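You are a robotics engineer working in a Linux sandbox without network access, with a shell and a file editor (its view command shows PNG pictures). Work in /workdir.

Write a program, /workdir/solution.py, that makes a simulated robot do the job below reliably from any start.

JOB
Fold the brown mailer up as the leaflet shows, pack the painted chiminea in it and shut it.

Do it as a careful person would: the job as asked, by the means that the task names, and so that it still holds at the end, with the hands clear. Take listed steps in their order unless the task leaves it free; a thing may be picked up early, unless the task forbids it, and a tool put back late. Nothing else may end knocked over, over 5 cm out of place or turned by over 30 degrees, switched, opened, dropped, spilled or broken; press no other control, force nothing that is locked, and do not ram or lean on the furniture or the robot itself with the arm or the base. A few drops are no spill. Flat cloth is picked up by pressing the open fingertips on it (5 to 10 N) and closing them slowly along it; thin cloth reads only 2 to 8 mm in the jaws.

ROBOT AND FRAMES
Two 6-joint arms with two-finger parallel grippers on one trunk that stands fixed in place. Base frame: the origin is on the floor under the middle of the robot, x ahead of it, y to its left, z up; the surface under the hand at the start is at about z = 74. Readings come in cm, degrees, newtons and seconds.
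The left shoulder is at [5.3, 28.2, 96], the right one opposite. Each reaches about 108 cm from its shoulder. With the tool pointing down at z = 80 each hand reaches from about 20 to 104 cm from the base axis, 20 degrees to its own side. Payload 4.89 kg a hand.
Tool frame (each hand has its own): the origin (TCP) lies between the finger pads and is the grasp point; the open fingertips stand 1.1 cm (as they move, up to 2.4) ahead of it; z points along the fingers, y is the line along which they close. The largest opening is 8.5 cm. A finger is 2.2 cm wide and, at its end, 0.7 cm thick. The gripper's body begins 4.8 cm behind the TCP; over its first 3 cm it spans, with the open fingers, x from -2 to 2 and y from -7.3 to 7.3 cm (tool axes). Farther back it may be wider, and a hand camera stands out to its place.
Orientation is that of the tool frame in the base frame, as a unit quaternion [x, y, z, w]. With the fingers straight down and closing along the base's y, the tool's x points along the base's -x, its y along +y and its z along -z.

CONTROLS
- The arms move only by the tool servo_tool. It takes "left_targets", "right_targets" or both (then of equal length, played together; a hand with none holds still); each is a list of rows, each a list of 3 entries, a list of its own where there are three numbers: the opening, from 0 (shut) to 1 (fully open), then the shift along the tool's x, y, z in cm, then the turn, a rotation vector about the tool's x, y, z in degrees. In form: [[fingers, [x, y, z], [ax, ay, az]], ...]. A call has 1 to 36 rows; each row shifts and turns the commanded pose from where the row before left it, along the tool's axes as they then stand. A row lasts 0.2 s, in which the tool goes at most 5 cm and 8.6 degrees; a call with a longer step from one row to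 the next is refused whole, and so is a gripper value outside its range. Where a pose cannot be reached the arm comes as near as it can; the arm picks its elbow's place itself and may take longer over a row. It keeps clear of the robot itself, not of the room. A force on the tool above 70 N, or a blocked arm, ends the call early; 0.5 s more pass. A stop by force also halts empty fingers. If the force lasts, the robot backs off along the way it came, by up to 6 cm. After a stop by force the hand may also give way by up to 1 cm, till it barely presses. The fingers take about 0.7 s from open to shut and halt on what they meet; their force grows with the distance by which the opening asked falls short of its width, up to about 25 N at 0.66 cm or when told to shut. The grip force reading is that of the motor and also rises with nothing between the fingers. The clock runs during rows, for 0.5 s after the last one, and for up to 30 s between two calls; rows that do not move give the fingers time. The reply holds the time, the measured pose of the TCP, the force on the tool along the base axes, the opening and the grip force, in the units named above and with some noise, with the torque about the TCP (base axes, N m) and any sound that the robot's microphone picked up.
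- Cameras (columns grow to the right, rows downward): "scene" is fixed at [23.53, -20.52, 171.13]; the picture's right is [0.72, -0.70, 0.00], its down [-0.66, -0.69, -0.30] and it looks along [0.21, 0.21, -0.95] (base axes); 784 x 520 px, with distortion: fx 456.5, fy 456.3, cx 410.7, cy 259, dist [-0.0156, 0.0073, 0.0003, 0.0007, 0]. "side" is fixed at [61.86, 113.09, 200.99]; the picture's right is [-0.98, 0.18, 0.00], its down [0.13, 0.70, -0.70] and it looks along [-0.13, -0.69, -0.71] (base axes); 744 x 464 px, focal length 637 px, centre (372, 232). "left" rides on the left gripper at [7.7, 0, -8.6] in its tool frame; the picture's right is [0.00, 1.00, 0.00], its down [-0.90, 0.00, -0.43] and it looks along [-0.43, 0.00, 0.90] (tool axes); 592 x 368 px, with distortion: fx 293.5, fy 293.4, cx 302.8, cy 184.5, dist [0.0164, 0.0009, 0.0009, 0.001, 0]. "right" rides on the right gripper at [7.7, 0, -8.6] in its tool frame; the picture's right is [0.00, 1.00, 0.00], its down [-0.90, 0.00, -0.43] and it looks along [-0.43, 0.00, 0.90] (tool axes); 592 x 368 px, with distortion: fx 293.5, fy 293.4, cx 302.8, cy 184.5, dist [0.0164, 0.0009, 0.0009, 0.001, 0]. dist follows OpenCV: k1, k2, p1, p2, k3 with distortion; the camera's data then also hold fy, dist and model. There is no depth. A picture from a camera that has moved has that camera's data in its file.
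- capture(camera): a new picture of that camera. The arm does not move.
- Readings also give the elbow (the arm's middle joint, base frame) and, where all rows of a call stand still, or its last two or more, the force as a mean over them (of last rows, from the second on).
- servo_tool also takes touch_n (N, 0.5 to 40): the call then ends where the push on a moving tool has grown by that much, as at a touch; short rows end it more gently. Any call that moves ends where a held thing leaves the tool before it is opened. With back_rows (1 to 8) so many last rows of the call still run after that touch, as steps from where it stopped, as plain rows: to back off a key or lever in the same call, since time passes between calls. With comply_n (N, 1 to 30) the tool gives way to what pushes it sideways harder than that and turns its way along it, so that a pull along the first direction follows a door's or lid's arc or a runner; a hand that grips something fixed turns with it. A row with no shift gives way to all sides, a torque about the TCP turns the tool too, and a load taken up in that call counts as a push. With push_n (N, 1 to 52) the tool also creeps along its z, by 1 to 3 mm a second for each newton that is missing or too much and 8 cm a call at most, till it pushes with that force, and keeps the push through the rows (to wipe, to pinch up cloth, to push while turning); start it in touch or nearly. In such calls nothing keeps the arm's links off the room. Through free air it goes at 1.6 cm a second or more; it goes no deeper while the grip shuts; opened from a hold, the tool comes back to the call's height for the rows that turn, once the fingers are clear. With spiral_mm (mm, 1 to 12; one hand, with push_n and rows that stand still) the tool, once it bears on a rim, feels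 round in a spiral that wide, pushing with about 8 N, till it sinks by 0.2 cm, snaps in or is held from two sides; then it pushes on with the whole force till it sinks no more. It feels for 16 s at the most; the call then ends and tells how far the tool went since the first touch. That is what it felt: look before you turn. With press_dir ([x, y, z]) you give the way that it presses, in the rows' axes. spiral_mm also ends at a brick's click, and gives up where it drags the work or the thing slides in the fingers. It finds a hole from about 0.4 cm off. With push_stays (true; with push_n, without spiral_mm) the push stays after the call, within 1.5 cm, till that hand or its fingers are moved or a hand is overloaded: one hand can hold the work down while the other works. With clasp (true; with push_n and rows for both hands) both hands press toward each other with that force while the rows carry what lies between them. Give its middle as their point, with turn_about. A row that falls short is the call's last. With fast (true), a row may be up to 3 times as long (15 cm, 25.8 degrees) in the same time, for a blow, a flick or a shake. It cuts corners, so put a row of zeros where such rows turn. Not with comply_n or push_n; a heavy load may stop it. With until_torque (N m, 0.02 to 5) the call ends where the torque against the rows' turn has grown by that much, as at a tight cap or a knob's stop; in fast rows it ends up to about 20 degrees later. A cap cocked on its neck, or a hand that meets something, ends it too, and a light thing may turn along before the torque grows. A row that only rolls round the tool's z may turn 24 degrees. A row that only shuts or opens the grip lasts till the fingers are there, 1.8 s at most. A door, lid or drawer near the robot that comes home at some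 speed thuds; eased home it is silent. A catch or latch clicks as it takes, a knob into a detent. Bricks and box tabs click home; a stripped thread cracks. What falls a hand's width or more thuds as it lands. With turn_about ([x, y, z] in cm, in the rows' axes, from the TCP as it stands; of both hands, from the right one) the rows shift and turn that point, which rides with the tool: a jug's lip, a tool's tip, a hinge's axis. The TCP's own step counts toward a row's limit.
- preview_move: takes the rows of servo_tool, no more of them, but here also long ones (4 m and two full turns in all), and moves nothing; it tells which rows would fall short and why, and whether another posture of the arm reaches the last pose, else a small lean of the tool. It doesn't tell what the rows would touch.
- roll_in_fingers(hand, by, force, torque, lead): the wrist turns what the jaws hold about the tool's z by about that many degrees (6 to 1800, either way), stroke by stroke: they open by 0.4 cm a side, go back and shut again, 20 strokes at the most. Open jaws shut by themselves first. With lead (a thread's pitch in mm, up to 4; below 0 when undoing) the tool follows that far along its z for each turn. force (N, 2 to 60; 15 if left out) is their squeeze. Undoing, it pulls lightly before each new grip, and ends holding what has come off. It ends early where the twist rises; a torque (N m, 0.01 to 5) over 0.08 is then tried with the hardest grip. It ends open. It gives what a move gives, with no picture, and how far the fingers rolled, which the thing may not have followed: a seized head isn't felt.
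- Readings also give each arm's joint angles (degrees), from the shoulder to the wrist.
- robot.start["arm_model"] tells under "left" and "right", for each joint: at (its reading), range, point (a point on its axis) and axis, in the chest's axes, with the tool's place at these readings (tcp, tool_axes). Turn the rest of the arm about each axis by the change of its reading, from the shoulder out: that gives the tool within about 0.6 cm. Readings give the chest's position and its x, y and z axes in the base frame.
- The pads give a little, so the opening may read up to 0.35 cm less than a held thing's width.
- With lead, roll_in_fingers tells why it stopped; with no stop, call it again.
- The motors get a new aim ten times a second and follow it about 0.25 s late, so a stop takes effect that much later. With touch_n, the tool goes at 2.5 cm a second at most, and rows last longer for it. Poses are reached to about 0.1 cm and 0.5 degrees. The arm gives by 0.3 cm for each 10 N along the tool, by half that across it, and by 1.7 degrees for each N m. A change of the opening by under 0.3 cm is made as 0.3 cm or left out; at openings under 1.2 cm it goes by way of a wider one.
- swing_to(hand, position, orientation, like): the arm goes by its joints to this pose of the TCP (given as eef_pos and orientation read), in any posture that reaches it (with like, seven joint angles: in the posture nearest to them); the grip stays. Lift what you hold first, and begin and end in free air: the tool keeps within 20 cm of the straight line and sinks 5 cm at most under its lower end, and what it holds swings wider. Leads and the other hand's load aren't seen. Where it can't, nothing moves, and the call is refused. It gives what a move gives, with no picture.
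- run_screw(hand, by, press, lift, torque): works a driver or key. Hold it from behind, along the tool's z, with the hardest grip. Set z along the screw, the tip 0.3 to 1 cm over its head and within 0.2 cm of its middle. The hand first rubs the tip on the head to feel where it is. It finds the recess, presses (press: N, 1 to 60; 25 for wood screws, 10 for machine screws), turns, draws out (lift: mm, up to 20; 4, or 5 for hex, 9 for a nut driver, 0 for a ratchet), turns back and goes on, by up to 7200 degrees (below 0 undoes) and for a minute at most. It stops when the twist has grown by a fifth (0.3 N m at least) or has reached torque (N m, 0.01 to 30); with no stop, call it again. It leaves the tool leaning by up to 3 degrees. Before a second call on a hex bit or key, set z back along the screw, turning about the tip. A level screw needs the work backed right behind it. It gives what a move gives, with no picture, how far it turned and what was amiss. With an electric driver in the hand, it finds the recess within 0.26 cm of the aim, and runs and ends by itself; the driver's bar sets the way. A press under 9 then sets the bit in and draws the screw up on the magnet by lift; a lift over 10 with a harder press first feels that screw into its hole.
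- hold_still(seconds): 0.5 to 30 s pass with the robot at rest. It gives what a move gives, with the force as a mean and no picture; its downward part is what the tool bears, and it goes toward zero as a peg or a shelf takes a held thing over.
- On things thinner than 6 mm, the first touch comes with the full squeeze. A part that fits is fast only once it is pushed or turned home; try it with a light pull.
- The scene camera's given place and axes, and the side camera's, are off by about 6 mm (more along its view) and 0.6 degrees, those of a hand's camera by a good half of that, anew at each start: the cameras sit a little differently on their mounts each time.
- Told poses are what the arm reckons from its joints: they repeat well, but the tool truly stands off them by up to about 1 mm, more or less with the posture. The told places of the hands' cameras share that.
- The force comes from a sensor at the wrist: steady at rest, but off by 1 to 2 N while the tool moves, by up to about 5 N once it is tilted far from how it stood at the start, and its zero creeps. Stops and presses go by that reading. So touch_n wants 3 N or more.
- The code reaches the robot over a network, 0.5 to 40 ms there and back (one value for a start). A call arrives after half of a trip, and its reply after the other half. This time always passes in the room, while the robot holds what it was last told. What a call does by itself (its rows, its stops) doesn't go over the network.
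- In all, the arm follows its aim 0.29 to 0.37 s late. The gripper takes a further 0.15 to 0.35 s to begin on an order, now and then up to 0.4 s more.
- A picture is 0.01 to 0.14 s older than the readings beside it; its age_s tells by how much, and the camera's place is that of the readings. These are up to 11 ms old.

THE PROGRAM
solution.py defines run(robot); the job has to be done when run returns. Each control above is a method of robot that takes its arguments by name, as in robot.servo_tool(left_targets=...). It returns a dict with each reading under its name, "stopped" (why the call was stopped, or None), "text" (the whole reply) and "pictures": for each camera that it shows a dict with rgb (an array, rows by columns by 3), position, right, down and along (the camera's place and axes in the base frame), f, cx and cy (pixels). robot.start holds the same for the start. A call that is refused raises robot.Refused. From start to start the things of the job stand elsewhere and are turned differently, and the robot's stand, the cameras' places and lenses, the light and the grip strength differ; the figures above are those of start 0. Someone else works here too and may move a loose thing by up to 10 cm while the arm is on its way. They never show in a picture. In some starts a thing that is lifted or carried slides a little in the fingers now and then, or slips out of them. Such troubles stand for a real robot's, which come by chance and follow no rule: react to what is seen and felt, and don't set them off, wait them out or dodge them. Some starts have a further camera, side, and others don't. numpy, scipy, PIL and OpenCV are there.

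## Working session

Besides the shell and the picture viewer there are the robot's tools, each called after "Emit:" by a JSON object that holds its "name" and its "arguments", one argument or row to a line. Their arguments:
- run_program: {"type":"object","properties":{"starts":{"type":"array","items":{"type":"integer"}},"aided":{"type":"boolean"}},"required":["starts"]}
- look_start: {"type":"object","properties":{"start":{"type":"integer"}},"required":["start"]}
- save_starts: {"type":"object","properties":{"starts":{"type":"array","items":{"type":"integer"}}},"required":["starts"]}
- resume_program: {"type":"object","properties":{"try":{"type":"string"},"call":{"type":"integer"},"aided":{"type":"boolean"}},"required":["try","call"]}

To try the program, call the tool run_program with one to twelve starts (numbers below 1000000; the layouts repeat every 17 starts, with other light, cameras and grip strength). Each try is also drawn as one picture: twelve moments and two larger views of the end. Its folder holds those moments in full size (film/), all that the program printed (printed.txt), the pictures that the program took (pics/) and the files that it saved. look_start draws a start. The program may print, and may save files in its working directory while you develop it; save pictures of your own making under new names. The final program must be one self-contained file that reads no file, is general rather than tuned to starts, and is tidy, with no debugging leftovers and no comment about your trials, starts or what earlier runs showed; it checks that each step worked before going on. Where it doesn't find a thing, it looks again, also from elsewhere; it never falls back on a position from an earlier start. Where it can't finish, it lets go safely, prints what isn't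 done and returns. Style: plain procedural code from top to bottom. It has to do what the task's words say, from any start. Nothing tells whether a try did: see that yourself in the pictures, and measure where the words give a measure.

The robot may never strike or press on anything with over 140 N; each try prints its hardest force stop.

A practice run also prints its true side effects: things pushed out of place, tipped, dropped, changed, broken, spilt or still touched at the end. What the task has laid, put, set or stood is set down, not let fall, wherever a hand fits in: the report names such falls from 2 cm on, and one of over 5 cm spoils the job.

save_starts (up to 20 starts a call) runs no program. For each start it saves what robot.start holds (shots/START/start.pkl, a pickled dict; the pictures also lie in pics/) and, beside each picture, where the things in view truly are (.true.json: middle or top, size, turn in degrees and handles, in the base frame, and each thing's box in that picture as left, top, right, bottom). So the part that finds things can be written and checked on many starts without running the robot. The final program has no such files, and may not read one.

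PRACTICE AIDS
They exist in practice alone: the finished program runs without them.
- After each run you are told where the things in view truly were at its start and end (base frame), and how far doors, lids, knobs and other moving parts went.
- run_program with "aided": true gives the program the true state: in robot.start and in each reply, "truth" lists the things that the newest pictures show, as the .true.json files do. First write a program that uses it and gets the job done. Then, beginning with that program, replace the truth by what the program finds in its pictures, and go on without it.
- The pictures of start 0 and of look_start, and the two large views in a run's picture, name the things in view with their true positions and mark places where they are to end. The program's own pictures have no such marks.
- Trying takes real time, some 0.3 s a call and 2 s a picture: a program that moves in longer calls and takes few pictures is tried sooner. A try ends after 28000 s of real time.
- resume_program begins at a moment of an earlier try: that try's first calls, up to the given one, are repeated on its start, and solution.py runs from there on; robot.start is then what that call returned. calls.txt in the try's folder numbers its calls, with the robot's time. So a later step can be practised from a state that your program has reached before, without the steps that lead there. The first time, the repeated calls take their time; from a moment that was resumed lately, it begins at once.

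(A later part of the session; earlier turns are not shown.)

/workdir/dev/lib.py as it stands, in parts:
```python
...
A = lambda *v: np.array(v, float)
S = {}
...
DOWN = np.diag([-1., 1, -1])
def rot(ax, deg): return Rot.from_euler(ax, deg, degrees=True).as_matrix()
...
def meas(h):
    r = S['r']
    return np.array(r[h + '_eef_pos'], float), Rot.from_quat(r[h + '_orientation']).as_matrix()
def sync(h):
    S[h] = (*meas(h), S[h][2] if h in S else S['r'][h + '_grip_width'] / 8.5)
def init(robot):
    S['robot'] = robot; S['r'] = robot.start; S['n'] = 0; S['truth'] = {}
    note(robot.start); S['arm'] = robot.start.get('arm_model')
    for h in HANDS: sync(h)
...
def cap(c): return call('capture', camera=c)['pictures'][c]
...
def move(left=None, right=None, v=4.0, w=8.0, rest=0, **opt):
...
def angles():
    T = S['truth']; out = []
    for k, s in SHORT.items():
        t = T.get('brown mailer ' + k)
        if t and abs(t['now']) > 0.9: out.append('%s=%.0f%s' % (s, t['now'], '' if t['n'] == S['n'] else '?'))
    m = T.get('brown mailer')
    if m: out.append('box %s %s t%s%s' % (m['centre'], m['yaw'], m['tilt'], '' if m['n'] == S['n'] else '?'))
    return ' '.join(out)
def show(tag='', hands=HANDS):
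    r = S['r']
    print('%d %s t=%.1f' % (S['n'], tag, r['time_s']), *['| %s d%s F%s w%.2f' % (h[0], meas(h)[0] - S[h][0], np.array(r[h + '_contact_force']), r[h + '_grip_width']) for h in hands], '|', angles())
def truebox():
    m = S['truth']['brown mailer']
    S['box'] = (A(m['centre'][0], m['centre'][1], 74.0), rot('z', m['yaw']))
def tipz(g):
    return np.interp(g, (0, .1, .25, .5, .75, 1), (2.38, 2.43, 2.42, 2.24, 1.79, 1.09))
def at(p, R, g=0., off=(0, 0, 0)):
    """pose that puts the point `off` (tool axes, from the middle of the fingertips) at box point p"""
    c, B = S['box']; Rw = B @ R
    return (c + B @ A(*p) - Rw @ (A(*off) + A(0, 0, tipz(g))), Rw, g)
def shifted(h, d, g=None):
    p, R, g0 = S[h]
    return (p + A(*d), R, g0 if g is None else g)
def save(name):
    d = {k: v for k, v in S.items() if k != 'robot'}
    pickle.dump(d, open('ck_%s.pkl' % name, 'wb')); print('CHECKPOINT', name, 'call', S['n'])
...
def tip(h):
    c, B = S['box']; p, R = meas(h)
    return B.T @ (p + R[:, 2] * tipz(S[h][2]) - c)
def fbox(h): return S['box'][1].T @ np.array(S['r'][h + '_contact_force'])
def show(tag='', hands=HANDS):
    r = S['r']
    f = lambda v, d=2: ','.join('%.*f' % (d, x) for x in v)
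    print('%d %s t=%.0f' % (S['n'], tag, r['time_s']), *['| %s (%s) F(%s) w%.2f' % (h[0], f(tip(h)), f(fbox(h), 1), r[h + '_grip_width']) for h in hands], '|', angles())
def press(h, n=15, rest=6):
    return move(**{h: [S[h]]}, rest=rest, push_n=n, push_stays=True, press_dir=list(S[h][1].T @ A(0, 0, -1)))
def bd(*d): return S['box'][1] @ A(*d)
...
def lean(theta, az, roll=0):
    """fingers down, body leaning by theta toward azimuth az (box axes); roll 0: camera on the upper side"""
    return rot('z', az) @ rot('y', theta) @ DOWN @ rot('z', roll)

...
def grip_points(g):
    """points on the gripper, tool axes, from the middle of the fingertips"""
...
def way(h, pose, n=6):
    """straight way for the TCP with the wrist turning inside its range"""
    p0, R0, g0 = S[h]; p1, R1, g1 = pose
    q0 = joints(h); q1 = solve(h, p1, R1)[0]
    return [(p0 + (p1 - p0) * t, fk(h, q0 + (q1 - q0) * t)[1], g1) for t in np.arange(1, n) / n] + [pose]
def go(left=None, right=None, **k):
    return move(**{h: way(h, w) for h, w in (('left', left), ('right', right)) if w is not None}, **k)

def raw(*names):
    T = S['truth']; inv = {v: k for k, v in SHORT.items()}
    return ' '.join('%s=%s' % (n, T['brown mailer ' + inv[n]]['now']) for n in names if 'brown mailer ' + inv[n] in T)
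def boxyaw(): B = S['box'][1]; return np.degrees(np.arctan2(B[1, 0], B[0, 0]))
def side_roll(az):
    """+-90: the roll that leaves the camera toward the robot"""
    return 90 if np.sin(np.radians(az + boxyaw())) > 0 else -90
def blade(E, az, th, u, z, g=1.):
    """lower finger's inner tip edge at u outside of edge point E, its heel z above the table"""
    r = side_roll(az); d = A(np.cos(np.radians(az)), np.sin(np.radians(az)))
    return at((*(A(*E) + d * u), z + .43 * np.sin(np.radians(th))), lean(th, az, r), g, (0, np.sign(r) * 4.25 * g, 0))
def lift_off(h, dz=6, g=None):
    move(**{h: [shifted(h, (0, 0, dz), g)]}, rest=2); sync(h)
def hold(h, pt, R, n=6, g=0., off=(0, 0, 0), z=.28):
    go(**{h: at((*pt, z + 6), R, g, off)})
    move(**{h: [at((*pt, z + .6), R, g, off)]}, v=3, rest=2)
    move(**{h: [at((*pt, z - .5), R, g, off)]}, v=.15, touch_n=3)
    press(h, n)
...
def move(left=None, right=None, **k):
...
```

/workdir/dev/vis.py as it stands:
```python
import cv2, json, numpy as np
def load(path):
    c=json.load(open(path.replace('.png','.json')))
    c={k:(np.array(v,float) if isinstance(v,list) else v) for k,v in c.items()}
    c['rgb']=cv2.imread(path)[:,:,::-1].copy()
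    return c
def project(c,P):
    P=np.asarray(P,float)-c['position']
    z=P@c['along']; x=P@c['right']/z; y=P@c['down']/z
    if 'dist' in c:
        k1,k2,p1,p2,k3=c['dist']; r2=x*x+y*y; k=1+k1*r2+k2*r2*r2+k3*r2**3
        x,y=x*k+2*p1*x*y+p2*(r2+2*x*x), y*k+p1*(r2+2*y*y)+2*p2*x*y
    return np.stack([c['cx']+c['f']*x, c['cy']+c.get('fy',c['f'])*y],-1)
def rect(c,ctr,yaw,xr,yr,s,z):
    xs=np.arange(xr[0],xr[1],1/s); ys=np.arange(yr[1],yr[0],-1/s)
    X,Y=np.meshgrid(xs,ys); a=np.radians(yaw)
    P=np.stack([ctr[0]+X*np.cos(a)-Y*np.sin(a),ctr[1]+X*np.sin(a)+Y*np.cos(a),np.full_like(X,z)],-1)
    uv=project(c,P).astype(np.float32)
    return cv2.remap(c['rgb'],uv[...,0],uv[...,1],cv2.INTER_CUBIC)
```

Emit:
{"name": "run_program", "arguments": {
  "starts": [16]
}}

```text
start 16: the program ran to its end; ended at 5 s after 64 calls; force stops 0; side effects: none; picture: runs/022_start16/film.png
truly, at the start (base frame, cm): brown mailer middle [30.9, 16.0, 74.1], turned -79.0 degrees; painted chiminea middle [38.6, -10.2, 75.3], turned -70.0 degrees; brown mailer inside top [31.3, 16.1, 74.3], turned -79.0 degrees; mailer leaflet middle [70.3, 26.6, 87.3], turned -94.0 degrees; brown mailer right lid wing middle [47.6, 10.0, 74.1], turned to 0.0 degrees (shut 90.0, open 0.0); brown mailer right back ear middle [40.2, 7.4, 74.1], turned to 0.0 degrees (shut 90.0, open 0.0); brown mailer right inner wall middle [33.9, -0.3, 74.1], turned to 0.0 degrees (shut 90.0, open 0.0); brown mailer right wall top middle [33.4, 2.5, 74.1], turned to -0.0 degrees (shut 90.0, open 0.0); brown mailer left lid wing middle [44.3, 27.7, 74.1], turned to 0.0 degrees (shut 90.0, open 0.0); brown mailer right outer wall middle [32.9, 5.3, 74.1], turned to -0.0 degrees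 (shut 90.0, open 0.0); brown mailer tuck flap middle [52.9, 20.2, 74.1], turned to -0.0 degrees (shut 90.0, open 0.0); brown mailer lid middle [45.9, 18.8, 74.1], turned to -0.0 degrees (shut 90.0, open 0.0); brown mailer left back ear middle [36.4, 27.5, 74.1], turned to 0.0 degrees (shut 90.0, open 0.0); brown mailer back wall middle [38.5, 17.5, 74.1], turned to -0.0 degrees (shut 90.0, open 0.0); brown mailer right front ear middle [25.3, 4.6, 74.1], turned to -0.0 degrees (shut 90.0, open 0.0); brown mailer left inner wall middle [27.8, 32.3, 74.1], turned to -0.0 degrees (shut 90.0, open 0.0)
truly, at the end (base frame, cm): brown mailer middle [30.9, 16.0, 74.1], turned -79.0 degrees; painted chiminea middle [38.6, -10.2, 75.3], turned -70.0 degrees; brown mailer inside top [31.3, 16.1, 74.3], turned -79.0 degrees; drive roller middle [48.1, -44.5, 76.2], turned 179.0 degrees; idle roller middle [41.1, -43.5, 76.2], turned -179.0 degrees; roller rest middle [44.5, -43.5, 74.6], turned -90.0 degrees; bearing block middle [30.0, -50.0, 75.5], turned -90.0 degrees; spacer block middle [30.0, -44.0, 75.8], turned -90.0 degrees; rolling mill base middle [42.0, -65.0, 80.3], turned -90.0 degrees; thumb nut middle [28.5, -56.3, 74.9], turned -90.0 degrees; cap block middle [30.0, -38.0, 75.5], turned -90.0 degrees; rolling mill leaflet middle [69.9, -65.0, 87.3], turned -90.0 degrees; thumb nut middle [28.5, -62.1, 74.9], turned -90.0 degrees; thumb nut middle [28.5, -67.9, 74.9], turned -90.0 degrees; thumb nut middle [28.5, -73.7, 74.9], turned -90.0 degrees; feed board middle [45.0, -83.0, 77.5], turned 0.0 degrees
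truly, parts that move: brown mailer right lid wing turns from 90 (shut) to 0 (open) degrees: 0 at the start, 0 to 0 on the way, 0 at the end; brown mailer right back ear turns from 90 (shut) to 0 (open) degrees: 0 at the start, 0 to 0 on the way, 0 at the end; brown mailer right inner wall turns from 90 (shut) to 0 (open) degrees: 0 at the start, 0 to 0 on the way, 0 at the end; brown mailer right wall top turns from 90 (shut) to 0 (open) degrees: -0 at the start, -0 to -0 on the way, -0 at the end; brown mailer left lid wing turns from 90 (shut) to 0 (open) degrees: 0 at the start, 0 to 0 on the way, 0 at the end; brown mailer right outer wall turns from 90 (shut) to 0 (open) degrees: -0 at the start, -0 to -0 on the way, -0 at the end; brown mailer tuck flap turns from 90 (shut) to 0 (open) degrees: -0 at the start, -0 to -0 on the way, -0 at the end; brown mailer lid turns from 90 (shut) to 0 (open) degrees: -0 at the start, -0 to -0 on the way, -0 at the end
every row is in reach
left vert y5:ok y15:ok y25:28b y35:34b y45:34b
left side30 y5:22b y15:32b y25:34b y35:34b y45:28b
left side55 y5:30b y15:34b y25:32b y35:26b y45:ok
left near30 y5:30b y15:30b y25:40b y35:46b y45:48b
left near30b y5:26b y15:26b y25:40b y35:46b y45:48b
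left near50 y5:46b y15:46b y25:48b y35:52b y45:52b
left diag45 y5:32b y15:44b y25:48b y35:48b y45:42b
right vert y-5:ok y5:ok y15:ok y25:26?
right side30 y-5:22b y5:ok y15:ok y25:ok
right side55 y-5:30b y5:28b y15:28b y25:26b
right near30 y-5:30b y5:30b y15:30b y25:42?
right near30b y-5:26b y5:26b y15:26b y25:42?
right near50 y-5:46b y5:28b y15:28b y25:48?
right diag45 y-5:32b y5:26b y15:26b y25:26b
```

```bash
cd /workdir
cat > solution.py <<'E'
import sys,re; sys.path.insert(0,'/workdir/dev')
from lib import *
def run(robot):
    init(robot); S['box']=(A(0,0,74),np.eye(3))
    c=A(*S['truth']['painted chiminea']['centre'])
    for th,d in ((25,14),(-15,14)):
        R=rot('y',th)@DOWN
        view=R@A(-.43,0,.9)
        go(right=(c-view*d*1.3-R@A(7.7,0,-8.6),R,1.),rest=2)
        cap('right')
    R=rot('z',70)@rot('y',-15)@DOWN; view=R@A(-.43,0,.9)
    go(right=(c-view*d*1.3-R@A(7.7,0,-8.6),R,1.),rest=2); cap('right')
E
```

```text
(no output)
```

Emit:
{"name": "run_program", "arguments": {
  "starts": [16],
  "aided": true
}}

```text
start 16: the program ran to its end; ended at 10 s after 6 calls; force stops 0; side effects: none; picture: runs/023_start16/film.png
truly, at the start (base frame, cm): brown mailer middle [30.9, 16.0, 74.1], turned -79.0 degrees; painted chiminea middle [38.6, -10.2, 75.3], turned -70.0 degrees; brown mailer inside top [31.3, 16.1, 74.3], turned -79.0 degrees; mailer leaflet middle [70.3, 26.6, 87.3], turned -94.0 degrees; brown mailer right lid wing middle [47.6, 10.0, 74.1], turned to 0.0 degrees (shut 90.0, open 0.0); brown mailer right back ear middle [40.2, 7.4, 74.1], turned to 0.0 degrees (shut 90.0, open 0.0); brown mailer right inner wall middle [33.9, -0.3, 74.1], turned to 0.0 degrees (shut 90.0, open 0.0); brown mailer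 right wall top middle [33.4, 2.5, 74.1], turned to -0.0 degrees (shut 90.0, open 0.0); brown mailer left lid wing middle [44.3, 27.7, 74.1], turned to 0.0 degrees (shut 90.0, open 0.0); brown mailer right outer wall middle [32.9, 5.3, 74.1], turned to -0.0 degrees (shut 90.0, open 0.0); brown mailer tuck flap middle [52.9, 20.2, 74.1], turned to -0.0 degrees (shut 90.0, open 0.0); brown mailer lid middle [45.9, 18.8, 74.1], turned to -0.0 degrees (shut 90.0, open 0.0); brown mailer left back ear middle [36.4, 27.5, 74.1], turned to 0.0 degrees (shut 90.0, open 0.0); brown mailer back wall middle [38.5, 17.5, 74.1], turned to -0.0 degrees (shut 90.0, open 0.0); brown mailer right front ear middle [25.3, 4.6, 74.1], turned to -0.0 degrees (shut 90.0, open 0.0); brown mailer left inner wall middle [27.8, 32.3, 74.1], turned to -0.0 degrees (shut 90.0, open 0.0)
truly, at the end (base frame, cm): brown mailer middle [30.9, 16.0, 74.1], turned -79.0 degrees; painted chiminea middle [38.6, -10.2, 75.3], turned -70.0 degrees; brown mailer inside top [31.3, 16.1, 74.3], turned -79.0 degrees; brown mailer right inner wall middle [33.9, -0.3, 74.1], turned to 0.0 degrees (shut 90.0, open 0.0); brown mailer right wall top middle [33.4, 2.5, 74.1], turned to -0.0 degrees (shut 90.0, open 0.0); brown mailer right outer wall middle [32.9, 5.3, 74.1], turned to -0.0 degrees (shut 90.0, open 0.0); brown mailer right back ear middle [40.2, 7.4, 74.1], turned to 0.0 degrees (shut 90.0, open 0.0); brown mailer right front ear middle [25.3, 4.6, 74.1], turned to -0.0 degrees (shut 90.0, open 0.0); brown mailer right lid wing middle [47.6, 10.0, 74.1], turned to 0.0 degrees (shut 90.0, open 0.0); cap block middle [30.0, -38.0, 75.5], turned -90.0 degrees; brown mailer back wall middle [38.5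, 17.5, 74.1], turned to -0.0 degrees (shut 90.0, open 0.0); brown mailer front wall middle [23.3, 14.6, 74.1], turned to 0.0 degrees (shut 90.0, open 0.0); idle roller middle [41.1, -43.5, 76.2], turned -179.0 degrees; roller rest middle [44.5, -43.5, 74.6], turned -90.0 degrees; brown mailer lid middle [45.9, 18.8, 74.1], turned to -0.0 degrees (shut 90.0, open 0.0); spacer block middle [30.0, -44.0, 75.8], turned -90.0 degrees
truly, parts that move: brown mailer right lid wing turns from 90 (shut) to 0 (open) degrees: 0 at the start, 0 to 0 on the way, 0 at the end; brown mailer right back ear turns from 90 (shut) to 0 (open) degrees: 0 at the start, 0 to 0 on the way, 0 at the end; brown mailer right inner wall turns from 90 (shut) to 0 (open) degrees: 0 at the start, 0 to 0 on the way, 0 at the end; brown mailer right wall top turns from 90 (shut) to 0 (open) degrees: -0 at the start, -0 to -0 on the way, -0 at the end; brown mailer left lid wing turns from 90 (shut) to 0 (open) degrees: 0 at the start, 0 to 0 on the way, 0 at the end; brown mailer right outer wall turns from 90 (shut) to 0 (open) degrees: -0 at the start, -0 to -0 on the way, -0 at the end; brown mailer tuck flap turns from 90 (shut) to 0 (open) degrees: -0 at the start, -0 to -0 on the way, -0 at the end; brown mailer lid turns from 90 (shut) to 0 (open) degrees: -0 at the start, -0 to -0 on the way, -0 at the end
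```

```bash
cd /workdir; python3 - <<'E'
import sys,glob,cv2,numpy as np
sys.path.insert(0,'dev')
from vis import *
fs=[f for f in sorted(glob.glob('runs/023*/pics/*right.png')) if '/000' not in f]
c=load(fs[0]); a=rect(c,(38.6,-10.2),-70,(-6,6),(-6,6),32,75.3)[:,:,::-1].copy()
for k in range(13): cv2.line(a,(k*32,0),(k*32,8),(0,0,255),1); cv2.line(a,(0,k*32),(8,k*32),(0,0,255),1)
out=[a]
for f in fs[1:]:
    im=cv2.imread(f)[88:280,206:398]; out.append(cv2.resize(im,(384,384),interpolation=cv2.INTER_CUBIC))
cv2.imwrite('/tmp/a.png',((np.hstack(out)/255.)**.7*255).astype(np.uint8))
E
```

```text
(no output)
```

View /tmp/a.png

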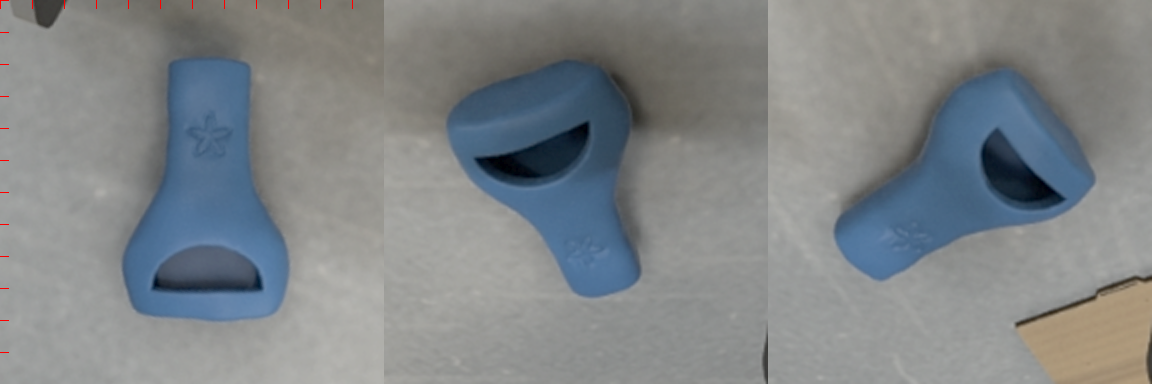

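```bash
cd /workdir; cat > solution.py <<'E'
import sys; sys.path.insert(0,'/workdir/dev')
from lib import *
def trial(h,E,az,g,th0,push,th1,adv,up,names,pre=0,w=8.4):
    truebox(); B=lambda th,u,z: blade(E,az,th,u,z,g)
    go(**{h:B(th0,1.0,3)}); move(**{h:[B(th0,1.0,.5)]},rest=2)
    move(**{h:[B(th0,1.0,-.4)]},v=.15,touch_n=3)
    z0=tip(h)[2]-((4.25*g+.43)*np.sin(np.radians(th0)))-.02
    f0=fbox(h)
    move(**{h:[B(th0,.5,z0)]},v=.5,rest=2)
    move(**{h:[B(th0,-.6,z0)]},v=.1,touch_n=4)
    d=A(np.cos(np.radians(az)),np.sin(np.radians(az))); u0=(tip(h)[:2]-A(*E))@d+4.25*g*np.cos(np.radians(th0))
    out='th%d push%.1f ->%d adv%.1f up%.1f pre%.1f z0=%.2f u0=%.2f'%(th0,push,th1,adv,up,pre,z0,u0)
    if pre:
        move(**{h:[B(th0,u0-push,z0),B(th0,u0-push-.15,z0+pre)]},v=.4,rest=1); out+=' | pre F%s %s'%(fbox(h).round(1),raw(*names))
        move(**{h:[B(th0,u0+.5,z0+pre),B(th0,u0+.5,z0)]},v=.4,rest=2); out+=' %s'%raw(*names)
        move(**{h:[B(th0,-.9,z0)]},v=.1,touch_n=4)
        u0=(tip(h)[:2]-A(*E))@d+4.25*g*np.cos(np.radians(th0))
    path=[B(th0,u0-push,z0)]+[B(th0+(th1-th0)*t,u0-push-adv*t,z0+up*t) for t in np.linspace(0,1,8)[1:]]
    move(**{h:path},rest=2,w=w); out+=' | F%s %s'%(fbox(h).round(1),raw(*names))
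    move(**{h:[B(th1,u0-push-adv-.7,z0+up)]},v=.3,rest=2); out+=' | F%s %s'%(fbox(h).round(1),raw(*names))
    move(**{h:[B(th1,1.5,z0+.3),B(th0,1.5,3)]},v=2); print(out,'|',raw(*names),S['truth']['brown mailer']['centre'][:2])
def run(robot):
    init(robot); truebox()
    hold('left',(0,1),lean(35,90,0),22)
    h='right'; az=-90
    go(right=blade((4,-10.24),az,6,1.5,8,1))
    cap('right'); cap('side')
    for X,push,th1,adv,up,pre in ((3,.2,50,.3,.0,0),(-3,.2,50,.3,.0,.6),(3,.35,55,.4,.0,0),(-3,.35,55,.4,.1,.6),(3,.1,55,.6,.1,.6),(-3,.2,55,.1,.1,.6)):
        trial(h,(X,-10.24),az,1,3,push,th1,adv,up,['F'],pre)
E
```

```text
(no output)
```

Emit:
{"name": "run_program", "arguments": {
  "starts": [9],
  "aided": true
}}

```text
start 9: the program ran to its end; ended at 126 s after 67 calls; force stops 0; side effects: order box is still touched; picture: runs/024_start9/film.png
truly, at the start (base frame, cm): brown mailer middle [40.4, 19.4, 74.1], turned 6.0 degrees; painted chiminea middle [40.8, -7.1, 75.3], turned -54.0 degrees; brown mailer inside top [40.4, 19.8, 74.3], turned 6.0 degrees; brown mailer right lid wing middle [47.8, 35.6, 74.1], turned to 0.0 degrees (shut 90.0, open 0.0); brown mailer right back ear middle [49.8, 28.0, 74.1], turned to 0.0 degrees (shut 90.0, open 0.0); mailer leaflet middle [71.6, 10.5, 87.3], turned -84.0 degrees; brown mailer tuck flap middle [38.1, 41.7, 74.1], turned to -0.0 degrees (shut 90.0, open 0.0); brown mailer lid middle [38.9, 34.6, 74.1], turned to -0.0 degrees (shut 90.0, open 0.0); brown mailer right inner wall middle [56.9, 21.1, 74.1], turned to 0.0 degrees (shut 90.0, open 0.0); brown mailer right wall top middle [54.1, 20.8, 74.1], turned to -0.0 degrees (shut 90.0, open 0.0); brown mailer right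 outer wall middle [51.3, 20.5, 74.1], turned to -0.0 degrees (shut 90.0, open 0.0); brown mailer back wall middle [39.6, 27.1, 74.1], turned to -0.0 degrees (shut 90.0, open 0.0); brown mailer right front ear middle [51.3, 12.9, 74.1], turned to -0.0 degrees (shut 90.0, open 0.0); brown mailer left lid wing middle [29.9, 33.7, 74.1], turned to 0.0 degrees (shut 90.0, open 0.0); brown mailer front wall middle [41.2, 11.8, 74.1], turned to 0.0 degrees (shut 90.0, open 0.0); brown mailer left back ear middle [29.5, 25.9, 74.1], turned to 0.0 degrees (shut 90.0, open 0.0)
truly, at the end (base frame, cm): brown mailer middle [40.4, 20.8, 74.1], turned 6.0 degrees; painted chiminea middle [40.8, -7.1, 75.3], turned -54.0 degrees; brown mailer inside top [40.4, 21.2, 74.3], turned 6.0 degrees; brown mailer front wall middle [41.3, 13.2, 74.2], turned to 1.1 degrees (shut 90.0, open 0.0); brown mailer back wall middle [39.6, 28.5, 74.2], turned to 0.1 degrees (shut 90.0, open 0.0); brown mailer left front ear middle [31.1, 12.1, 74.2], turned to 0.0 degrees (shut 90.0, open 0.0); brown mailer left outer wall middle [29.6, 19.6, 74.2], turned to 0.6 degrees (shut 90.0, open 0.0); brown mailer right outer wall middle [51.2, 22.0, 74.2], turned to 0.6 degrees (shut 90.0, open 0.0); brown mailer left back ear middle [29.4, 27.2, 74.2], turned to 0.4 degrees (shut 90.0, open 0.0); brown mailer right back ear middle [49.7, 29.4, 74.2], turned to 0.4 degrees (shut 90.0, open 0.0); brown mailer right front ear middle [51.4, 14.4, 74.2], turned to 0.0 degrees (shut 90.0, open 0.0); brown mailer left wall top middle [26.7, 19.3, 74.2], turned to -0.0 degrees (shut 90.0, open 0.0); brown mailer right wall top middle [54.1, 22.3, 74.2], turned to -0.0 degrees (shut 90.0, open 0.0); brown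 mailer lid middle [38.7, 35.9, 74.2], turned to -0.2 degrees (shut 90.0, open 0.0); brown mailer left inner wall middle [23.9, 18.9, 74.2], turned to -0.0 degrees (shut 90.0, open 0.0); brown mailer right inner wall middle [56.9, 22.6, 74.2], turned to -0.0 degrees (shut 90.0, open 0.0)
truly, parts that move: brown mailer right lid wing turns from 90 (shut) to 0 (open) degrees: 0 at the start, 0 to 0 on the way, -0 at the end; brown mailer right back ear turns from 90 (shut) to 0 (open) degrees: 0 at the start, 0 to 0.4 on the way, 0.4 at the end; brown mailer tuck flap turns from 90 (shut) to 0 (open) degrees: -0 at the start, -0 to -0 on the way, -0 at the end; brown mailer lid turns from 90 (shut) to 0 (open) degrees: -0 at the start, -0.2 to -0 on the way, -0.2 at the end; brown mailer right inner wall turns from 90 (shut) to 0 (open) degrees: 0 at the start, 0 to 0 on the way, -0 at the end; brown mailer right wall top turns from 90 (shut) to 0 (open) degrees: -0 at the start, -0 to -0 on the way, -0 at the end; brown mailer right outer wall turns from 90 (shut) to 0 (open) degrees: -0 at the start, -0 to 1 on the way, 0.6 at the end; brown mailer back wall turns from 90 (shut) to 0 (open) degrees: -0 at the start, -0 to 0.3 on the way, 0.1 at the end
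th3 push0.2 ->50 adv0.3 up0.0 pre0.0 z0=-0.01 u0=-0.04 | F[ 1.3 -4.5  6.7] F=3.7 | F[  1.  -16.2   6.8] F=3.4 | F=1.1 [40.5, 19.7]
   !! hands 0.3 apart at waypoint 4 of call 16
th3 push0.2 ->50 adv0.3 up0.0 pre0.6 z0=-0.04 u0=-0.01 | pre F[ 2.3 -9.3 -0.7] F=5.8 F=0.8 | F[ 0.1 -0.9  4.2] F=-0.0 | F[ 1.3 -1.9  4.3] F=-0.0 | F=0.0 [40.5, 19.7]
   !! hands 0.5 apart at waypoint 0 of call 27
th3 push0.3 ->55 adv0.4 up0.0 pre0.0 z0=-0.00 u0=0.02 | F[  4.  -11.8   9.6] F=4.7 | F[  1.7 -16.3   8.4] F=4.4 | F=0.8 [40.4, 20.1]
   !! hands 0.6 apart at waypoint 2 of call 35
th3 push0.3 ->55 adv0.4 up0.1 pre0.6 z0=-0.00 u0=0.00 | pre F[ -0.9 -12.   -0.2] F=5.9 F=0.5 | F[ -2.2 -12.    4.9] F=5.2 | F[ -3.4 -19.3   6.4] F=4.8 | F=0.8 [40.4, 20.5]
   !! hands 0.2 apart at waypoint 0 of call 46
th3 push0.1 ->55 adv0.6 up0.1 pre0.6 z0=-0.03 u0=0.02 | pre F[-1.9 -6.7 -1.6] F=5.4 F=0.7 | F[  1.9 -12.1   8.1] F=5.6 | F[  3.2 -22.    8.4] F=5.3 | F=0.7 [40.4, 20.7]
   !! hands 0.2 apart at waypoint 2 of call 57
   !! hands 0.4 apart at waypoint 1 of call 67
th3 push0.2 ->55 adv0.1 up0.1 pre0.6 z0=0.01 u0=0.01 | pre F[ 0.5 -8.9 -1.1] F=6.5 F=0.4 | F[ 1.  -5.5  3.8] F=2.9 | F[ -1.2 -18.2   4.5] F=2.6 | F=1.1 [40.4, 20.8]
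```

```bash
cd /workdir; cat > solution.py <<'E'
import sys; sys.path.insert(0,'/workdir/dev')
from lib import *
def edge_lift(h,E,az,L,names,n,extra,g=1.,th0=3,stops=(20,35,50,70)):
    truebox(); B=lambda u,z: blade(E,az,th0,u,z,g)
    go(**{h:B(1.0,6)}); move(**{h:[B(1.0,.5)]},rest=2)
    move(**{h:[B(1.0,-.4)]},v=.15,touch_n=3)
    z0=tip(h)[2]-((4.25*g+.43)*np.sin(np.radians(th0)))-.02
    move(**{h:[B(.5,z0)]},v=.5,rest=2)
    move(**{h:[B(-.6,z0)]},v=.1,touch_n=4)
    d=A(np.cos(np.radians(az)),np.sin(np.radians(az))); u0=(tip(h)[:2]-A(*E))@d+4.25*g*np.cos(np.radians(th0))
    print('z0=%.2f u0=%.2f'%(z0,u0))
    def P(a):
        r=L+u0-n-extra*min(a/35,1); t=np.radians(a)
        return B(r*np.cos(t)-L,z0+r*np.sin(t)-max(0,a-35)*.04)
    a0=0
    for a1 in stops:
        move(**{h:[P(a) for a in np.linspace(a0,a1,int((a1-a0)/5)+1)]},rest=0); a0=a1
        print('  ',a1,'F',fbox(h).round(1),raw(*names),S['truth']['brown mailer']['centre'],S['truth']['brown mailer']['tilt'])
    move(**{h:[shifted(h,bd(*d*4,0)),shifted(h,bd(*d*5,8))]},rest=2); print('   free',raw(*names))
def run(robot):
    init(robot); truebox(); box=S['box']
    S['box']=(A(0,0,74),np.eye(3))
    for g in (1.,0.):
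      for th in (0,15,30,45,60):
        R=lean(th,-90,-90); P=lambda z: at((35,-25,z),R,g,(0,-4.25*g,0))
        go(right=P(3)); move(right=[P(1.2)],rest=2); move(right=[P(-.5)],v=.12,touch_n=3)
        p,Rm=meas('right'); print('g',g,'th',th,'inner vertex z %.3f'%((p+Rm@A(0,-4.25*g,tipz(g)))[2]-74),'F',S['r']['right_contact_force'])
        move(right=[P(3)])
    truebox()
    hold('left',(0,1.5),lean(35,90,0),22)
    go(right=blade((4,-10.24),-90,6,1.5,8,1))
    cap('right'); cap('side')
    edge_lift('right',(3,-10.24),-90,5.11,['F'],.3,.1,stops=(35,50,70))
    go(right=blade((4,-20),-90,6,1.5,12,1))
    lift_off('left',12); go(left=blade((0,24.6),90,3,1,12,1)); cap('left')
    truebox(); hold('right',(0,0),lean(30,-90,0),18)
    edge_lift('left',(0,24.6),90,19.47,['B','lid','tuck'],.15,.4,stops=(35,50,70))
    go(left=blade((0,24.6),90,3,1,22,1))
    lift_off('right',20)
E
```

```text
(no output)
```

Emit:
{"name": "run_program", "arguments": {
  "starts": [9],
  "aided": true
}}

```text
start 9: the program ran to its end; ended at 132 s after 75 calls; force stops 0; side effects: none; picture: runs/025_start9/film.png
truly, at the start (base frame, cm): brown mailer middle [40.4, 19.4, 74.1], turned 6.0 degrees; painted chiminea middle [40.8, -7.1, 75.3], turned -54.0 degrees; brown mailer inside top [40.4, 19.8, 74.3], turned 6.0 degrees; brown mailer right lid wing middle [47.8, 35.6, 74.1], turned to 0.0 degrees (shut 90.0, open 0.0); brown mailer right back ear middle [49.8, 28.0, 74.1], turned to 0.0 degrees (shut 90.0, open 0.0); mailer leaflet middle [71.6, 10.5, 87.3], turned -84.0 degrees; brown mailer tuck flap middle [38.1, 41.7, 74.1], turned to -0.0 degrees (shut 90.0, open 0.0); brown mailer lid middle [38.9, 34.6, 74.1], turned to -0.0 degrees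 (shut 90.0, open 0.0); brown mailer right inner wall middle [56.9, 21.1, 74.1], turned to 0.0 degrees (shut 90.0, open 0.0); brown mailer right wall top middle [54.1, 20.8, 74.1], turned to -0.0 degrees (shut 90.0, open 0.0); brown mailer right outer wall middle [51.3, 20.5, 74.1], turned to -0.0 degrees (shut 90.0, open 0.0); brown mailer back wall middle [39.6, 27.1, 74.1], turned to -0.0 degrees (shut 90.0, open 0.0); brown mailer right front ear middle [51.3, 12.9, 74.1], turned to -0.0 degrees (shut 90.0, open 0.0); brown mailer left lid wing middle [29.9, 33.7, 74.1], turned to 0.0 degrees (shut 90.0, open 0.0); brown mailer front wall middle [41.2, 11.8, 74.1], turned to 0.0 degrees (shut 90.0, open 0.0); brown mailer left back ear middle [29.5, 25.9, 74.1], turned to 0.0 degrees (shut 90.0, open 0.0)
truly, at the end (base frame, cm): brown mailer middle [40.5, 19.6, 74.2], turned 7.0 degrees; painted chiminea middle [40.8, -7.1, 75.3], turned -54.0 degrees; brown mailer inside top [40.5, 20.0, 74.3], turned 7.0 degrees; brown mailer front wall middle [41.4, 12.2, 75.3], turned to 26.3 degrees (shut 90.0, open 0.0); brown mailer tuck flap middle [37.8, 41.8, 75.2], turned to 0.3 degrees (shut 90.0, open 0.0); brown mailer lid middle [38.7, 34.7, 74.6], turned to 4.7 degrees (shut 90.0, open 0.0); brown mailer back wall middle [39.6, 27.2, 74.1], turned to -0.0 degrees (shut 90.0, open 0.0); brown mailer right front ear middle [51.6, 13.6, 75.2], turned to 0.0 degrees (shut 90.0, open 0.0); brown mailer left front ear middle [31.3, 11.1, 75.2], turned to 0.0 degrees (shut 90.0, open 0.0); brown mailer right outer wall middle [51.3, 20.9, 74.2], turned to 0.1 degrees (shut 90.0, open 0.0); brown mailer left outer wall middle [29.7, 18.2, 74.2], turned to 0.0 degrees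 (shut 90.0, open 0.0); brown mailer right lid wing middle [47.6, 35.9, 74.6], turned to 0.0 degrees (shut 90.0, open 0.0); brown mailer left lid wing middle [29.7, 33.7, 74.6], turned to 0.0 degrees (shut 90.0, open 0.0); brown mailer right back ear middle [49.7, 28.3, 74.2], turned to 0.0 degrees (shut 90.0, open 0.0); brown mailer left back ear middle [29.5, 25.8, 74.2], turned to 0.0 degrees (shut 90.0, open 0.0); brown mailer right wall top middle [54.2, 21.3, 74.2], turned to -0.0 degrees (shut 90.0, open 0.0)
truly, parts that move: brown mailer right lid wing turns from 90 (shut) to 0 (open) degrees: 0 at the start, 0 to 0 on the way, 0 at the end; brown mailer right back ear turns from 90 (shut) to 0 (open) degrees: 0 at the start, 0 to 0 on the way, 0 at the end; brown mailer tuck flap turns from 90 (shut) to 0 (open) degrees: -0 at the start, -0 to 0.3 on the way, 0.3 at the end; brown mailer lid turns from 90 (shut) to 0 (open) degrees: -0 at the start, -0 to 4.7 on the way, 4.7 at the end; brown mailer right inner wall turns from 90 (shut) to 0 (open) degrees: 0 at the start, 0 to 0 on the way, -0 at the end; brown mailer right wall top turns from 90 (shut) to 0 (open) degrees: -0 at the start, -0 to -0 on the way, -0 at the end; brown mailer right outer wall turns from 90 (shut) to 0 (open) degrees: -0 at the start, -0 to 0.1 on the way, 0.1 at the end; brown mailer back wall turns from 90 (shut) to 0 (open) degrees: -0 at the start, -0 to -0 on the way, -0 at the end
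g 1.0 th 0 inner vertex z -0.020 F [0.0, -0.3, 0.7]
g 1.0 th 15 inner vertex z 0.129 F [-0.3, 0.6, 1.3]
g 1.0 th 30 inner vertex z 0.256 F [0.5, 0.9, 1.9]
g 1.0 th 45 inner vertex z 0.407 F [0.4, 1.3, 2.5]
g 1.0 th 60 inner vertex z 0.616 F [0.7, 1.0, 3.6]
g 0.0 th 0 inner vertex z 0.020 F [0.0, 0.0, 0.6]
g 0.0 th 15 inner vertex z 0.099 F [0.3, 1.1, 0.2]
g 0.0 th 30 inner vertex z 0.224 F [-0.1, 0.5, 1.0]
g 0.0 th 45 inner vertex z 0.337 F [0.7, 0.5, 1.7]
g 0.0 th 60 inner vertex z 1.046 F [0.9, 0.7, 2.7]
z0=-0.00 u0=-0.01
   35 F [-0.  -8.8 -0.4] F=31.2 [40.5, 19.5, 74.1] 0
   50 F [ -0.9 -15.7   7.9] F=41.5 [40.5, 19.6, 74.1] 0
   70 F [ -3.9 -22.   27.6] F=59.3 [40.5, 19.6, 74.1] 0
   free F=26.3
z0=-0.02 u0=0.09
   35 F [ 0.2  0.6 -0.2] B=-0.0 lid=4.7 tuck=0.3 [40.5, 19.6, 74.1] 0
   50 F [0.6 0.4 0.1] B=-0.0 lid=4.7 tuck=0.3 [40.5, 19.6, 74.1] 0
   !! hands 0.5 apart at waypoint 4 of call 72
   70 F [0.5 0.3 0.4] B=-0.0 lid=4.7 tuck=0.3 [40.5, 19.6, 74.1] 0
   free B=0.0 lid=4.7 tuck=0.3
```

```bash
cd /workdir
cat > dev/stages.py <<'E'
from lib import *
def d2(az): return A(np.cos(np.radians(az)), np.sin(np.radians(az)), 0)
UP = A(0, 0, 1)
def other(h): return 'left' if h == 'right' else 'right'
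def transit(h, pose, z=14, **k):
    """up, across and down"""
    p0, R0, g0 = S[h]; p1, R1, g1 = pose; top = max(74 + z, p1[2])
    if p0[2] < top - .5: move(**{h: [(A(p0[0], p0[1], top), R0, g0)]})
    move(**{h: way(h, (A(p1[0], p1[1], top), R1, g1)) + [pose]}, rest=2, **k)
def hold(h, pt, R, n=22, g=0., z=.28, top=14):
    low = (grip_points(g) @ R.T)[:, 2].min()
    transit(h, at((*pt, z - low + .7), R, g), top)
    move(**{h: [at((*pt, z - low - .5), R, g)]}, v=.15, touch_n=3)
    press(h, n)
def lead(p, az, th, roll, g):
    """flat side of the fingers leading against az, their leading tip edge at p"""
    return at(p, lean(th, az, roll), g, (1.1 if roll == 0 else -1.1, 0, 0))
def turn_up(h, E, az, L, roll, g=.5, top=45, bite=.25, names=(), ztop=14, th=-2):
    d = d2(az); E = A(*E, 0); P = lambda u, z: lead(E + d * u + UP * z, az, th, roll, g)
    transit(h, P(.8, .6), ztop)
    move(**{h: [P(.8, -.4)]}, v=.15, touch_n=3)
    z0 = tip(h)[2] - 1.1 * np.sin(np.radians(-th)) - .03
    move(**{h: [P(.7, z0)]}, rest=1)
    move(**{h: [P(-.8, z0)]}, v=.1, touch_n=4)
    u0 = (tip(h) - E) @ d - 1.1
    r = L + min(u0, 0) * 0 - bite
    move(**{h: [P(u0 - bite, z0)] + [P(u0 + r * np.cos(a) - L, z0 + r * np.sin(a)) for a in np.radians(np.linspace(0, top, 8)[1:])]})
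    out = 'turn_up z0=%.2f u0=%.2f F%s %s' % (z0, u0, fbox(h).round(1), raw(*names))
    move(**{h: [P(u0 + 1.2, z0 + r * np.sin(np.radians(top)))]}, rest=2)
    print(S['n'], out, '-> free', raw(*names))
def against(H, az, L, phi, depth, th, roll, g):
    """leading tip edge pushing a panel of length L hinged at H and folded by phi"""
    d = d2(az); a = np.radians(phi); t = np.radians(th)
    u = d * np.cos(a) + UP * np.sin(a); n = d * np.sin(a) - UP * np.cos(a)
    e = A(*H, .14) + u * L + n * .14
    p = e - depth * (u if phi > 90 - th else d * np.sin(t) + UP * np.cos(t))
    return lead(p, az, th, roll, g)
def carry(h, c1, yaw1, via=None, **k):
    """move the gripped box to centre c1, yaw1"""
    c0, B0 = S['box']; p, R, g = S[h]; y0 = boxyaw(); K = A(0, 4.1, 0)
    K0 = c0 + B0 @ K; K1 = A(*c1, 74) + rot('z', yaw1) @ K
    path = []
    def pose(Kw, yaw):
        B = rot('z', yaw); c = Kw - B @ K
        return (c + B @ B0.T @ (p - c0), B @ B0.T @ R, g)
    Kv = K1 if via is None else A(*via, 74)
    path = [pose(Kv, y0)] + [pose(Kv, y) for y in np.linspace(y0, yaw1, int(abs(yaw1 - y0) / 8) + 2)[1:]] + [pose(K1, yaw1)]
    r = move(**{h: path}, v=2.5, w=7, rest=2, **k)
    S['box'] = (A(*c1, 74), rot('z', yaw1))
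    return r
def boxerr():
    m = S['truth']['brown mailer']; c, B = S['box']
    return 'err %s %.0f' % ((B.T @ (A(*m['centre']) - c))[:2].round(1), m['yaw'] - boxyaw())
def park_chim(to, yaw1):
    t = S['truth']['painted chiminea']; c = A(*t['centre'][:2], 74); n = d2(t['yaw'] + 90)
    R = rot('z', t['yaw'] + 90) @ DOWN
    if R[0, 0] > 0: R = R @ rot('z', 180)
    p = c + n * 1.2 + UP * (.35 + 2.4)
    transit('right', (p + UP * 3, R, .7)); move(right=[(p, R, .7)], rest=1)
    move(right=[(p, R, 0.)], rest=4); print('chim grip', S['r']['right_grip_width'])
    turn = (yaw1 - t['yaw'] + 90) % 180 - 90
    q = A(*to, p[2]); R1 = rot('z', turn) @ R
    move(right=[(p + UP * .8, R, 0.), (q + UP * .8, R1, 0.), (q, R1, 0.)], v=3, rest=2)
    move(right=[(q, R1, .7)], rest=3); move(right=[(q + UP * 10, R1, .7)])
def front_wall(over=148):
    truebox()
    h = 'right' if boxyaw() > -115 else 'left'; o = other(h)
    hold(o, (0, 1.5), lean(45, 90, side_roll(90)))
    turn_up(h, (0, -10.24), -90, 5.11, 180, names=['F'])
    P = lambda phi, dep, th: against((0, -5.13), -90, 5.11, phi, dep, th, 180, .5)
    move(**{h: [lead((0, -11, .3), -90, 0, 180, .5)]})
    path = [P(phi, np.interp(phi, (20, 50, 90), (1.3, 1.3, 1.6)), np.interp(phi, (60, 120), (0, 15))) for phi in np.linspace(20, over, 17)]
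    move(**{h: path}); print(S['n'], 'front over', fbox(h).round(1), angles(), boxerr())
    move(**{h: [P(110, 1.6, 15), P(60, 1.3, 5), shifted(h, (0, 0, 0))][:2]}); move(**{h: [shifted(h, (0, 0, 8))]}); print('   free', angles(), boxerr())
    lift_off(o, 14)
    return h
def grip_wall(h, X=2.6, z=.8, top=14):
    R = lean(0, -90, 90)
    if (S['box'][1] @ R)[0, 0] > 0.2 or ((S['box'][1] @ R)[0, 0] > -.2 and ((S['box'][1] @ R)[1, 0] > 0) == (h == 'right')): R = lean(0, -90, -90)
    transit(h, at((X, -5.6, 6.5), R, .55), top); move(**{h: [at((X, -5.4, z + .15), R, .55)]}, rest=1)
    move(**{h: [at((X, -5.13, z), R, 0.)]}, rest=5)
E
cat > solution.py <<'E'
import sys; sys.path.insert(0,'/workdir/dev')
from stages import *
def run(robot):
    init(robot)
    park_chim((50,-20),0)
    cap('side')
    h=front_wall()
    save('a')
    move(left=[shifted('left',(0,12,3))])
    cap('side'); truebox()
    grip_wall(h); show('gripped',[h])
    carry(h,(30.5,15),-90); show('carried',[h]); print(boxerr())
    cap('side')
    turn_up('left',(2.6,24.6),90,4.41,0,g=.3,names=['B','lid','tuck'],top=50); print(boxerr())
    save('b'); cap('side')
E
```

```text
(no output)
```

Emit:
{"name": "run_program", "arguments": {
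  "starts": [16],
  "aided": true
}}

```text
start 16: the program ran to its end; ended at 68 s after 37 calls; force stops 0; side effects: none; picture: runs/026_start16/film.png
truly, at the start (base frame, cm): brown mailer middle [30.9, 16.0, 74.1], turned -79.0 degrees; painted chiminea middle [38.6, -10.2, 75.3], turned -70.0 degrees; brown mailer inside top [31.3, 16.1, 74.3], turned -79.0 degrees; mailer leaflet middle [70.3, 26.6, 87.3], turned -94.0 degrees; brown mailer right lid wing middle [47.6, 10.0, 74.1], turned to 0.0 degrees (shut 90.0, open 0.0); brown mailer right back ear middle [40.2, 7.4, 74.1], turned to 0.0 degrees (shut 90.0, open 0.0); brown mailer right inner wall middle [33.9, -0.3, 74.1], turned to 0.0 degrees (shut 90.0, open 0.0); brown mailer right wall top middle [33.4, 2.5, 74.1], turned to -0.0 degrees (shut 90.0, open 0.0); brown mailer left lid wing middle [44.3, 27.7, 74.1], turned to 0.0 degrees (shut 90.0, open 0.0); brown mailer right outer wall middle [32.9, 5.3, 74.1], turned to -0.0 degrees (shut 90.0, open 0.0); brown mailer tuck flap middle [52.9, 20.2, 74.1], turned to -0.0 degrees (shut 90.0, open 0.0); brown mailer lid middle [45.9, 18.8, 74.1], turned to -0.0 degrees (shut 90.0, open 0.0); brown mailer left back ear middle [36.4, 27.5, 74.1], turned to 0.0 degrees (shut 90.0, open 0.0); brown mailer back wall middle [38.5, 17.5, 74.1], turned to -0.0 degrees (shut 90.0, open 0.0); brown mailer right front ear middle [25.3, 4.6, 74.1], turned to -0.0 degrees (shut 90.0, open 0.0); brown mailer left inner wall middle [27.8, 32.3, 74.1], turned to -0.0 degrees (shut 90.0, open 0.0)
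truly, at the end (base frame, cm): brown mailer middle [30.8, 16.0, 74.1], turned -79.0 degrees; painted chiminea middle [50.0, -21.2, 75.3], turned 0.0 degrees; brown mailer inside top [31.2, 16.1, 74.3], turned -79.0 degrees; brown mailer front wall middle [23.3, 14.6, 74.2], turned to 0.0 degrees (shut 90.0, open 0.0); brown mailer right front ear middle [25.3, 4.6, 74.2], turned to 0.0 degrees (shut 90.0, open 0.0); brown mailer tuck flap middle [52.8, 20.3, 74.2], turned to -0.0 degrees (shut 90.0, open 0.0); brown mailer right outer wall middle [32.9, 5.3, 74.2], turned to 0.0 degrees (shut 90.0, open 0.0); brown mailer right lid wing middle [47.6, 10.1, 74.2], turned to -0.0 degrees (shut 90.0, open 0.0); brown mailer left front ear middle [21.4, 24.6, 74.2], turned to 0.0 degrees (shut 90.0, open 0.0); brown mailer right wall top middle [33.4, 2.5, 74.2], turned to -0.0 degrees (shut 90.0, open 0.0); brown mailer back wall middle [38.4, 17.5, 74.2], turned to 0.0 degrees (shut 90.0, open 0.0); brown mailer lid middle [45.8, 18.9, 74.2], turned to -0.0 degrees (shut 90.0, open 0.0); brown mailer left outer wall middle [28.7, 26.7, 74.2], turned to 0.0 degrees (shut 90.0, open 0.0); brown mailer right inner wall middle [34.0, -0.2, 74.2], turned to -0.0 degrees (shut 90.0, open 0.0); brown mailer right back ear middle [40.2, 7.4, 74.2], turned to 0.0 degrees (shut 90.0, open 0.0); brown mailer left wall top middle [28.2, 29.6, 74.2], turned to -0.0 degrees (shut 90.0, open 0.0)
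truly, parts that move: brown mailer right lid wing turns from 90 (shut) to 0 (open) degrees: 0 at the start, 0 to 0 on the way, -0 at the end; brown mailer right back ear turns from 90 (shut) to 0 (open) degrees: 0 at the start, 0 to 0 on the way, 0 at the end; brown mailer right inner wall turns from 90 (shut) to 0 (open) degrees: 0 at the start, 0 to 0 on the way, -0 at the end; brown mailer right wall top turns from 90 (shut) to 0 (open) degrees: -0 at the start, -0 to -0 on the way, -0 at the end; brown mailer left lid wing turns from 90 (shut) to 0 (open) degrees: 0 at the start, 0 to 0 on the way, -0 at the end; brown mailer right outer wall turns from 90 (shut) to 0 (open) degrees: -0 at the start, -0 to -0 on the way, 0 at the end; brown mailer tuck flap turns from 90 (shut) to 0 (open) degrees: -0 at the start, -0 to -0 on the way, -0 at the end; brown mailer lid turns from 90 (shut) to 0 (open) degrees: -0 at the start, -0 to -0 on the way, -0 at the end
chim grip 3.4
17 turn_up z0=-0.06 u0=0.39 F[-0.7  0.1 -0.4] F=0.0 -> free F=0.0
19 front over [-0.3  0.4  0.3] box [30.9, 16.0, 74.1] -79.0 t0 err [0. 0.] 0
   free box [30.9, 16.0, 74.1] -79.0 t0 err [0. 0.] 0
CHECKPOINT a call 22
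28 gripped t=53 | r (2.51,-5.13,0.74) F(-0.1,-0.1,0.1) w0.00 | box [30.9, 16.0, 74.1] -79.0 t0
29 carried t=55 | r (2.55,-5.18,0.72) F(-0.3,0.5,-0.3) w0.00 | box [30.9, 16.0, 74.1] -79.0 t0
err [-1.   0.4] 11
36 turn_up z0=-0.06 u0=0.40 F[-0.6  0.5 -0.4] B=0.0 lid=-0.0 tuck=-0.0 -> free B=0.0 lid=-0.0 tuck=-0.0
err [-1.   0.3] 11
CHECKPOINT b call 36
```

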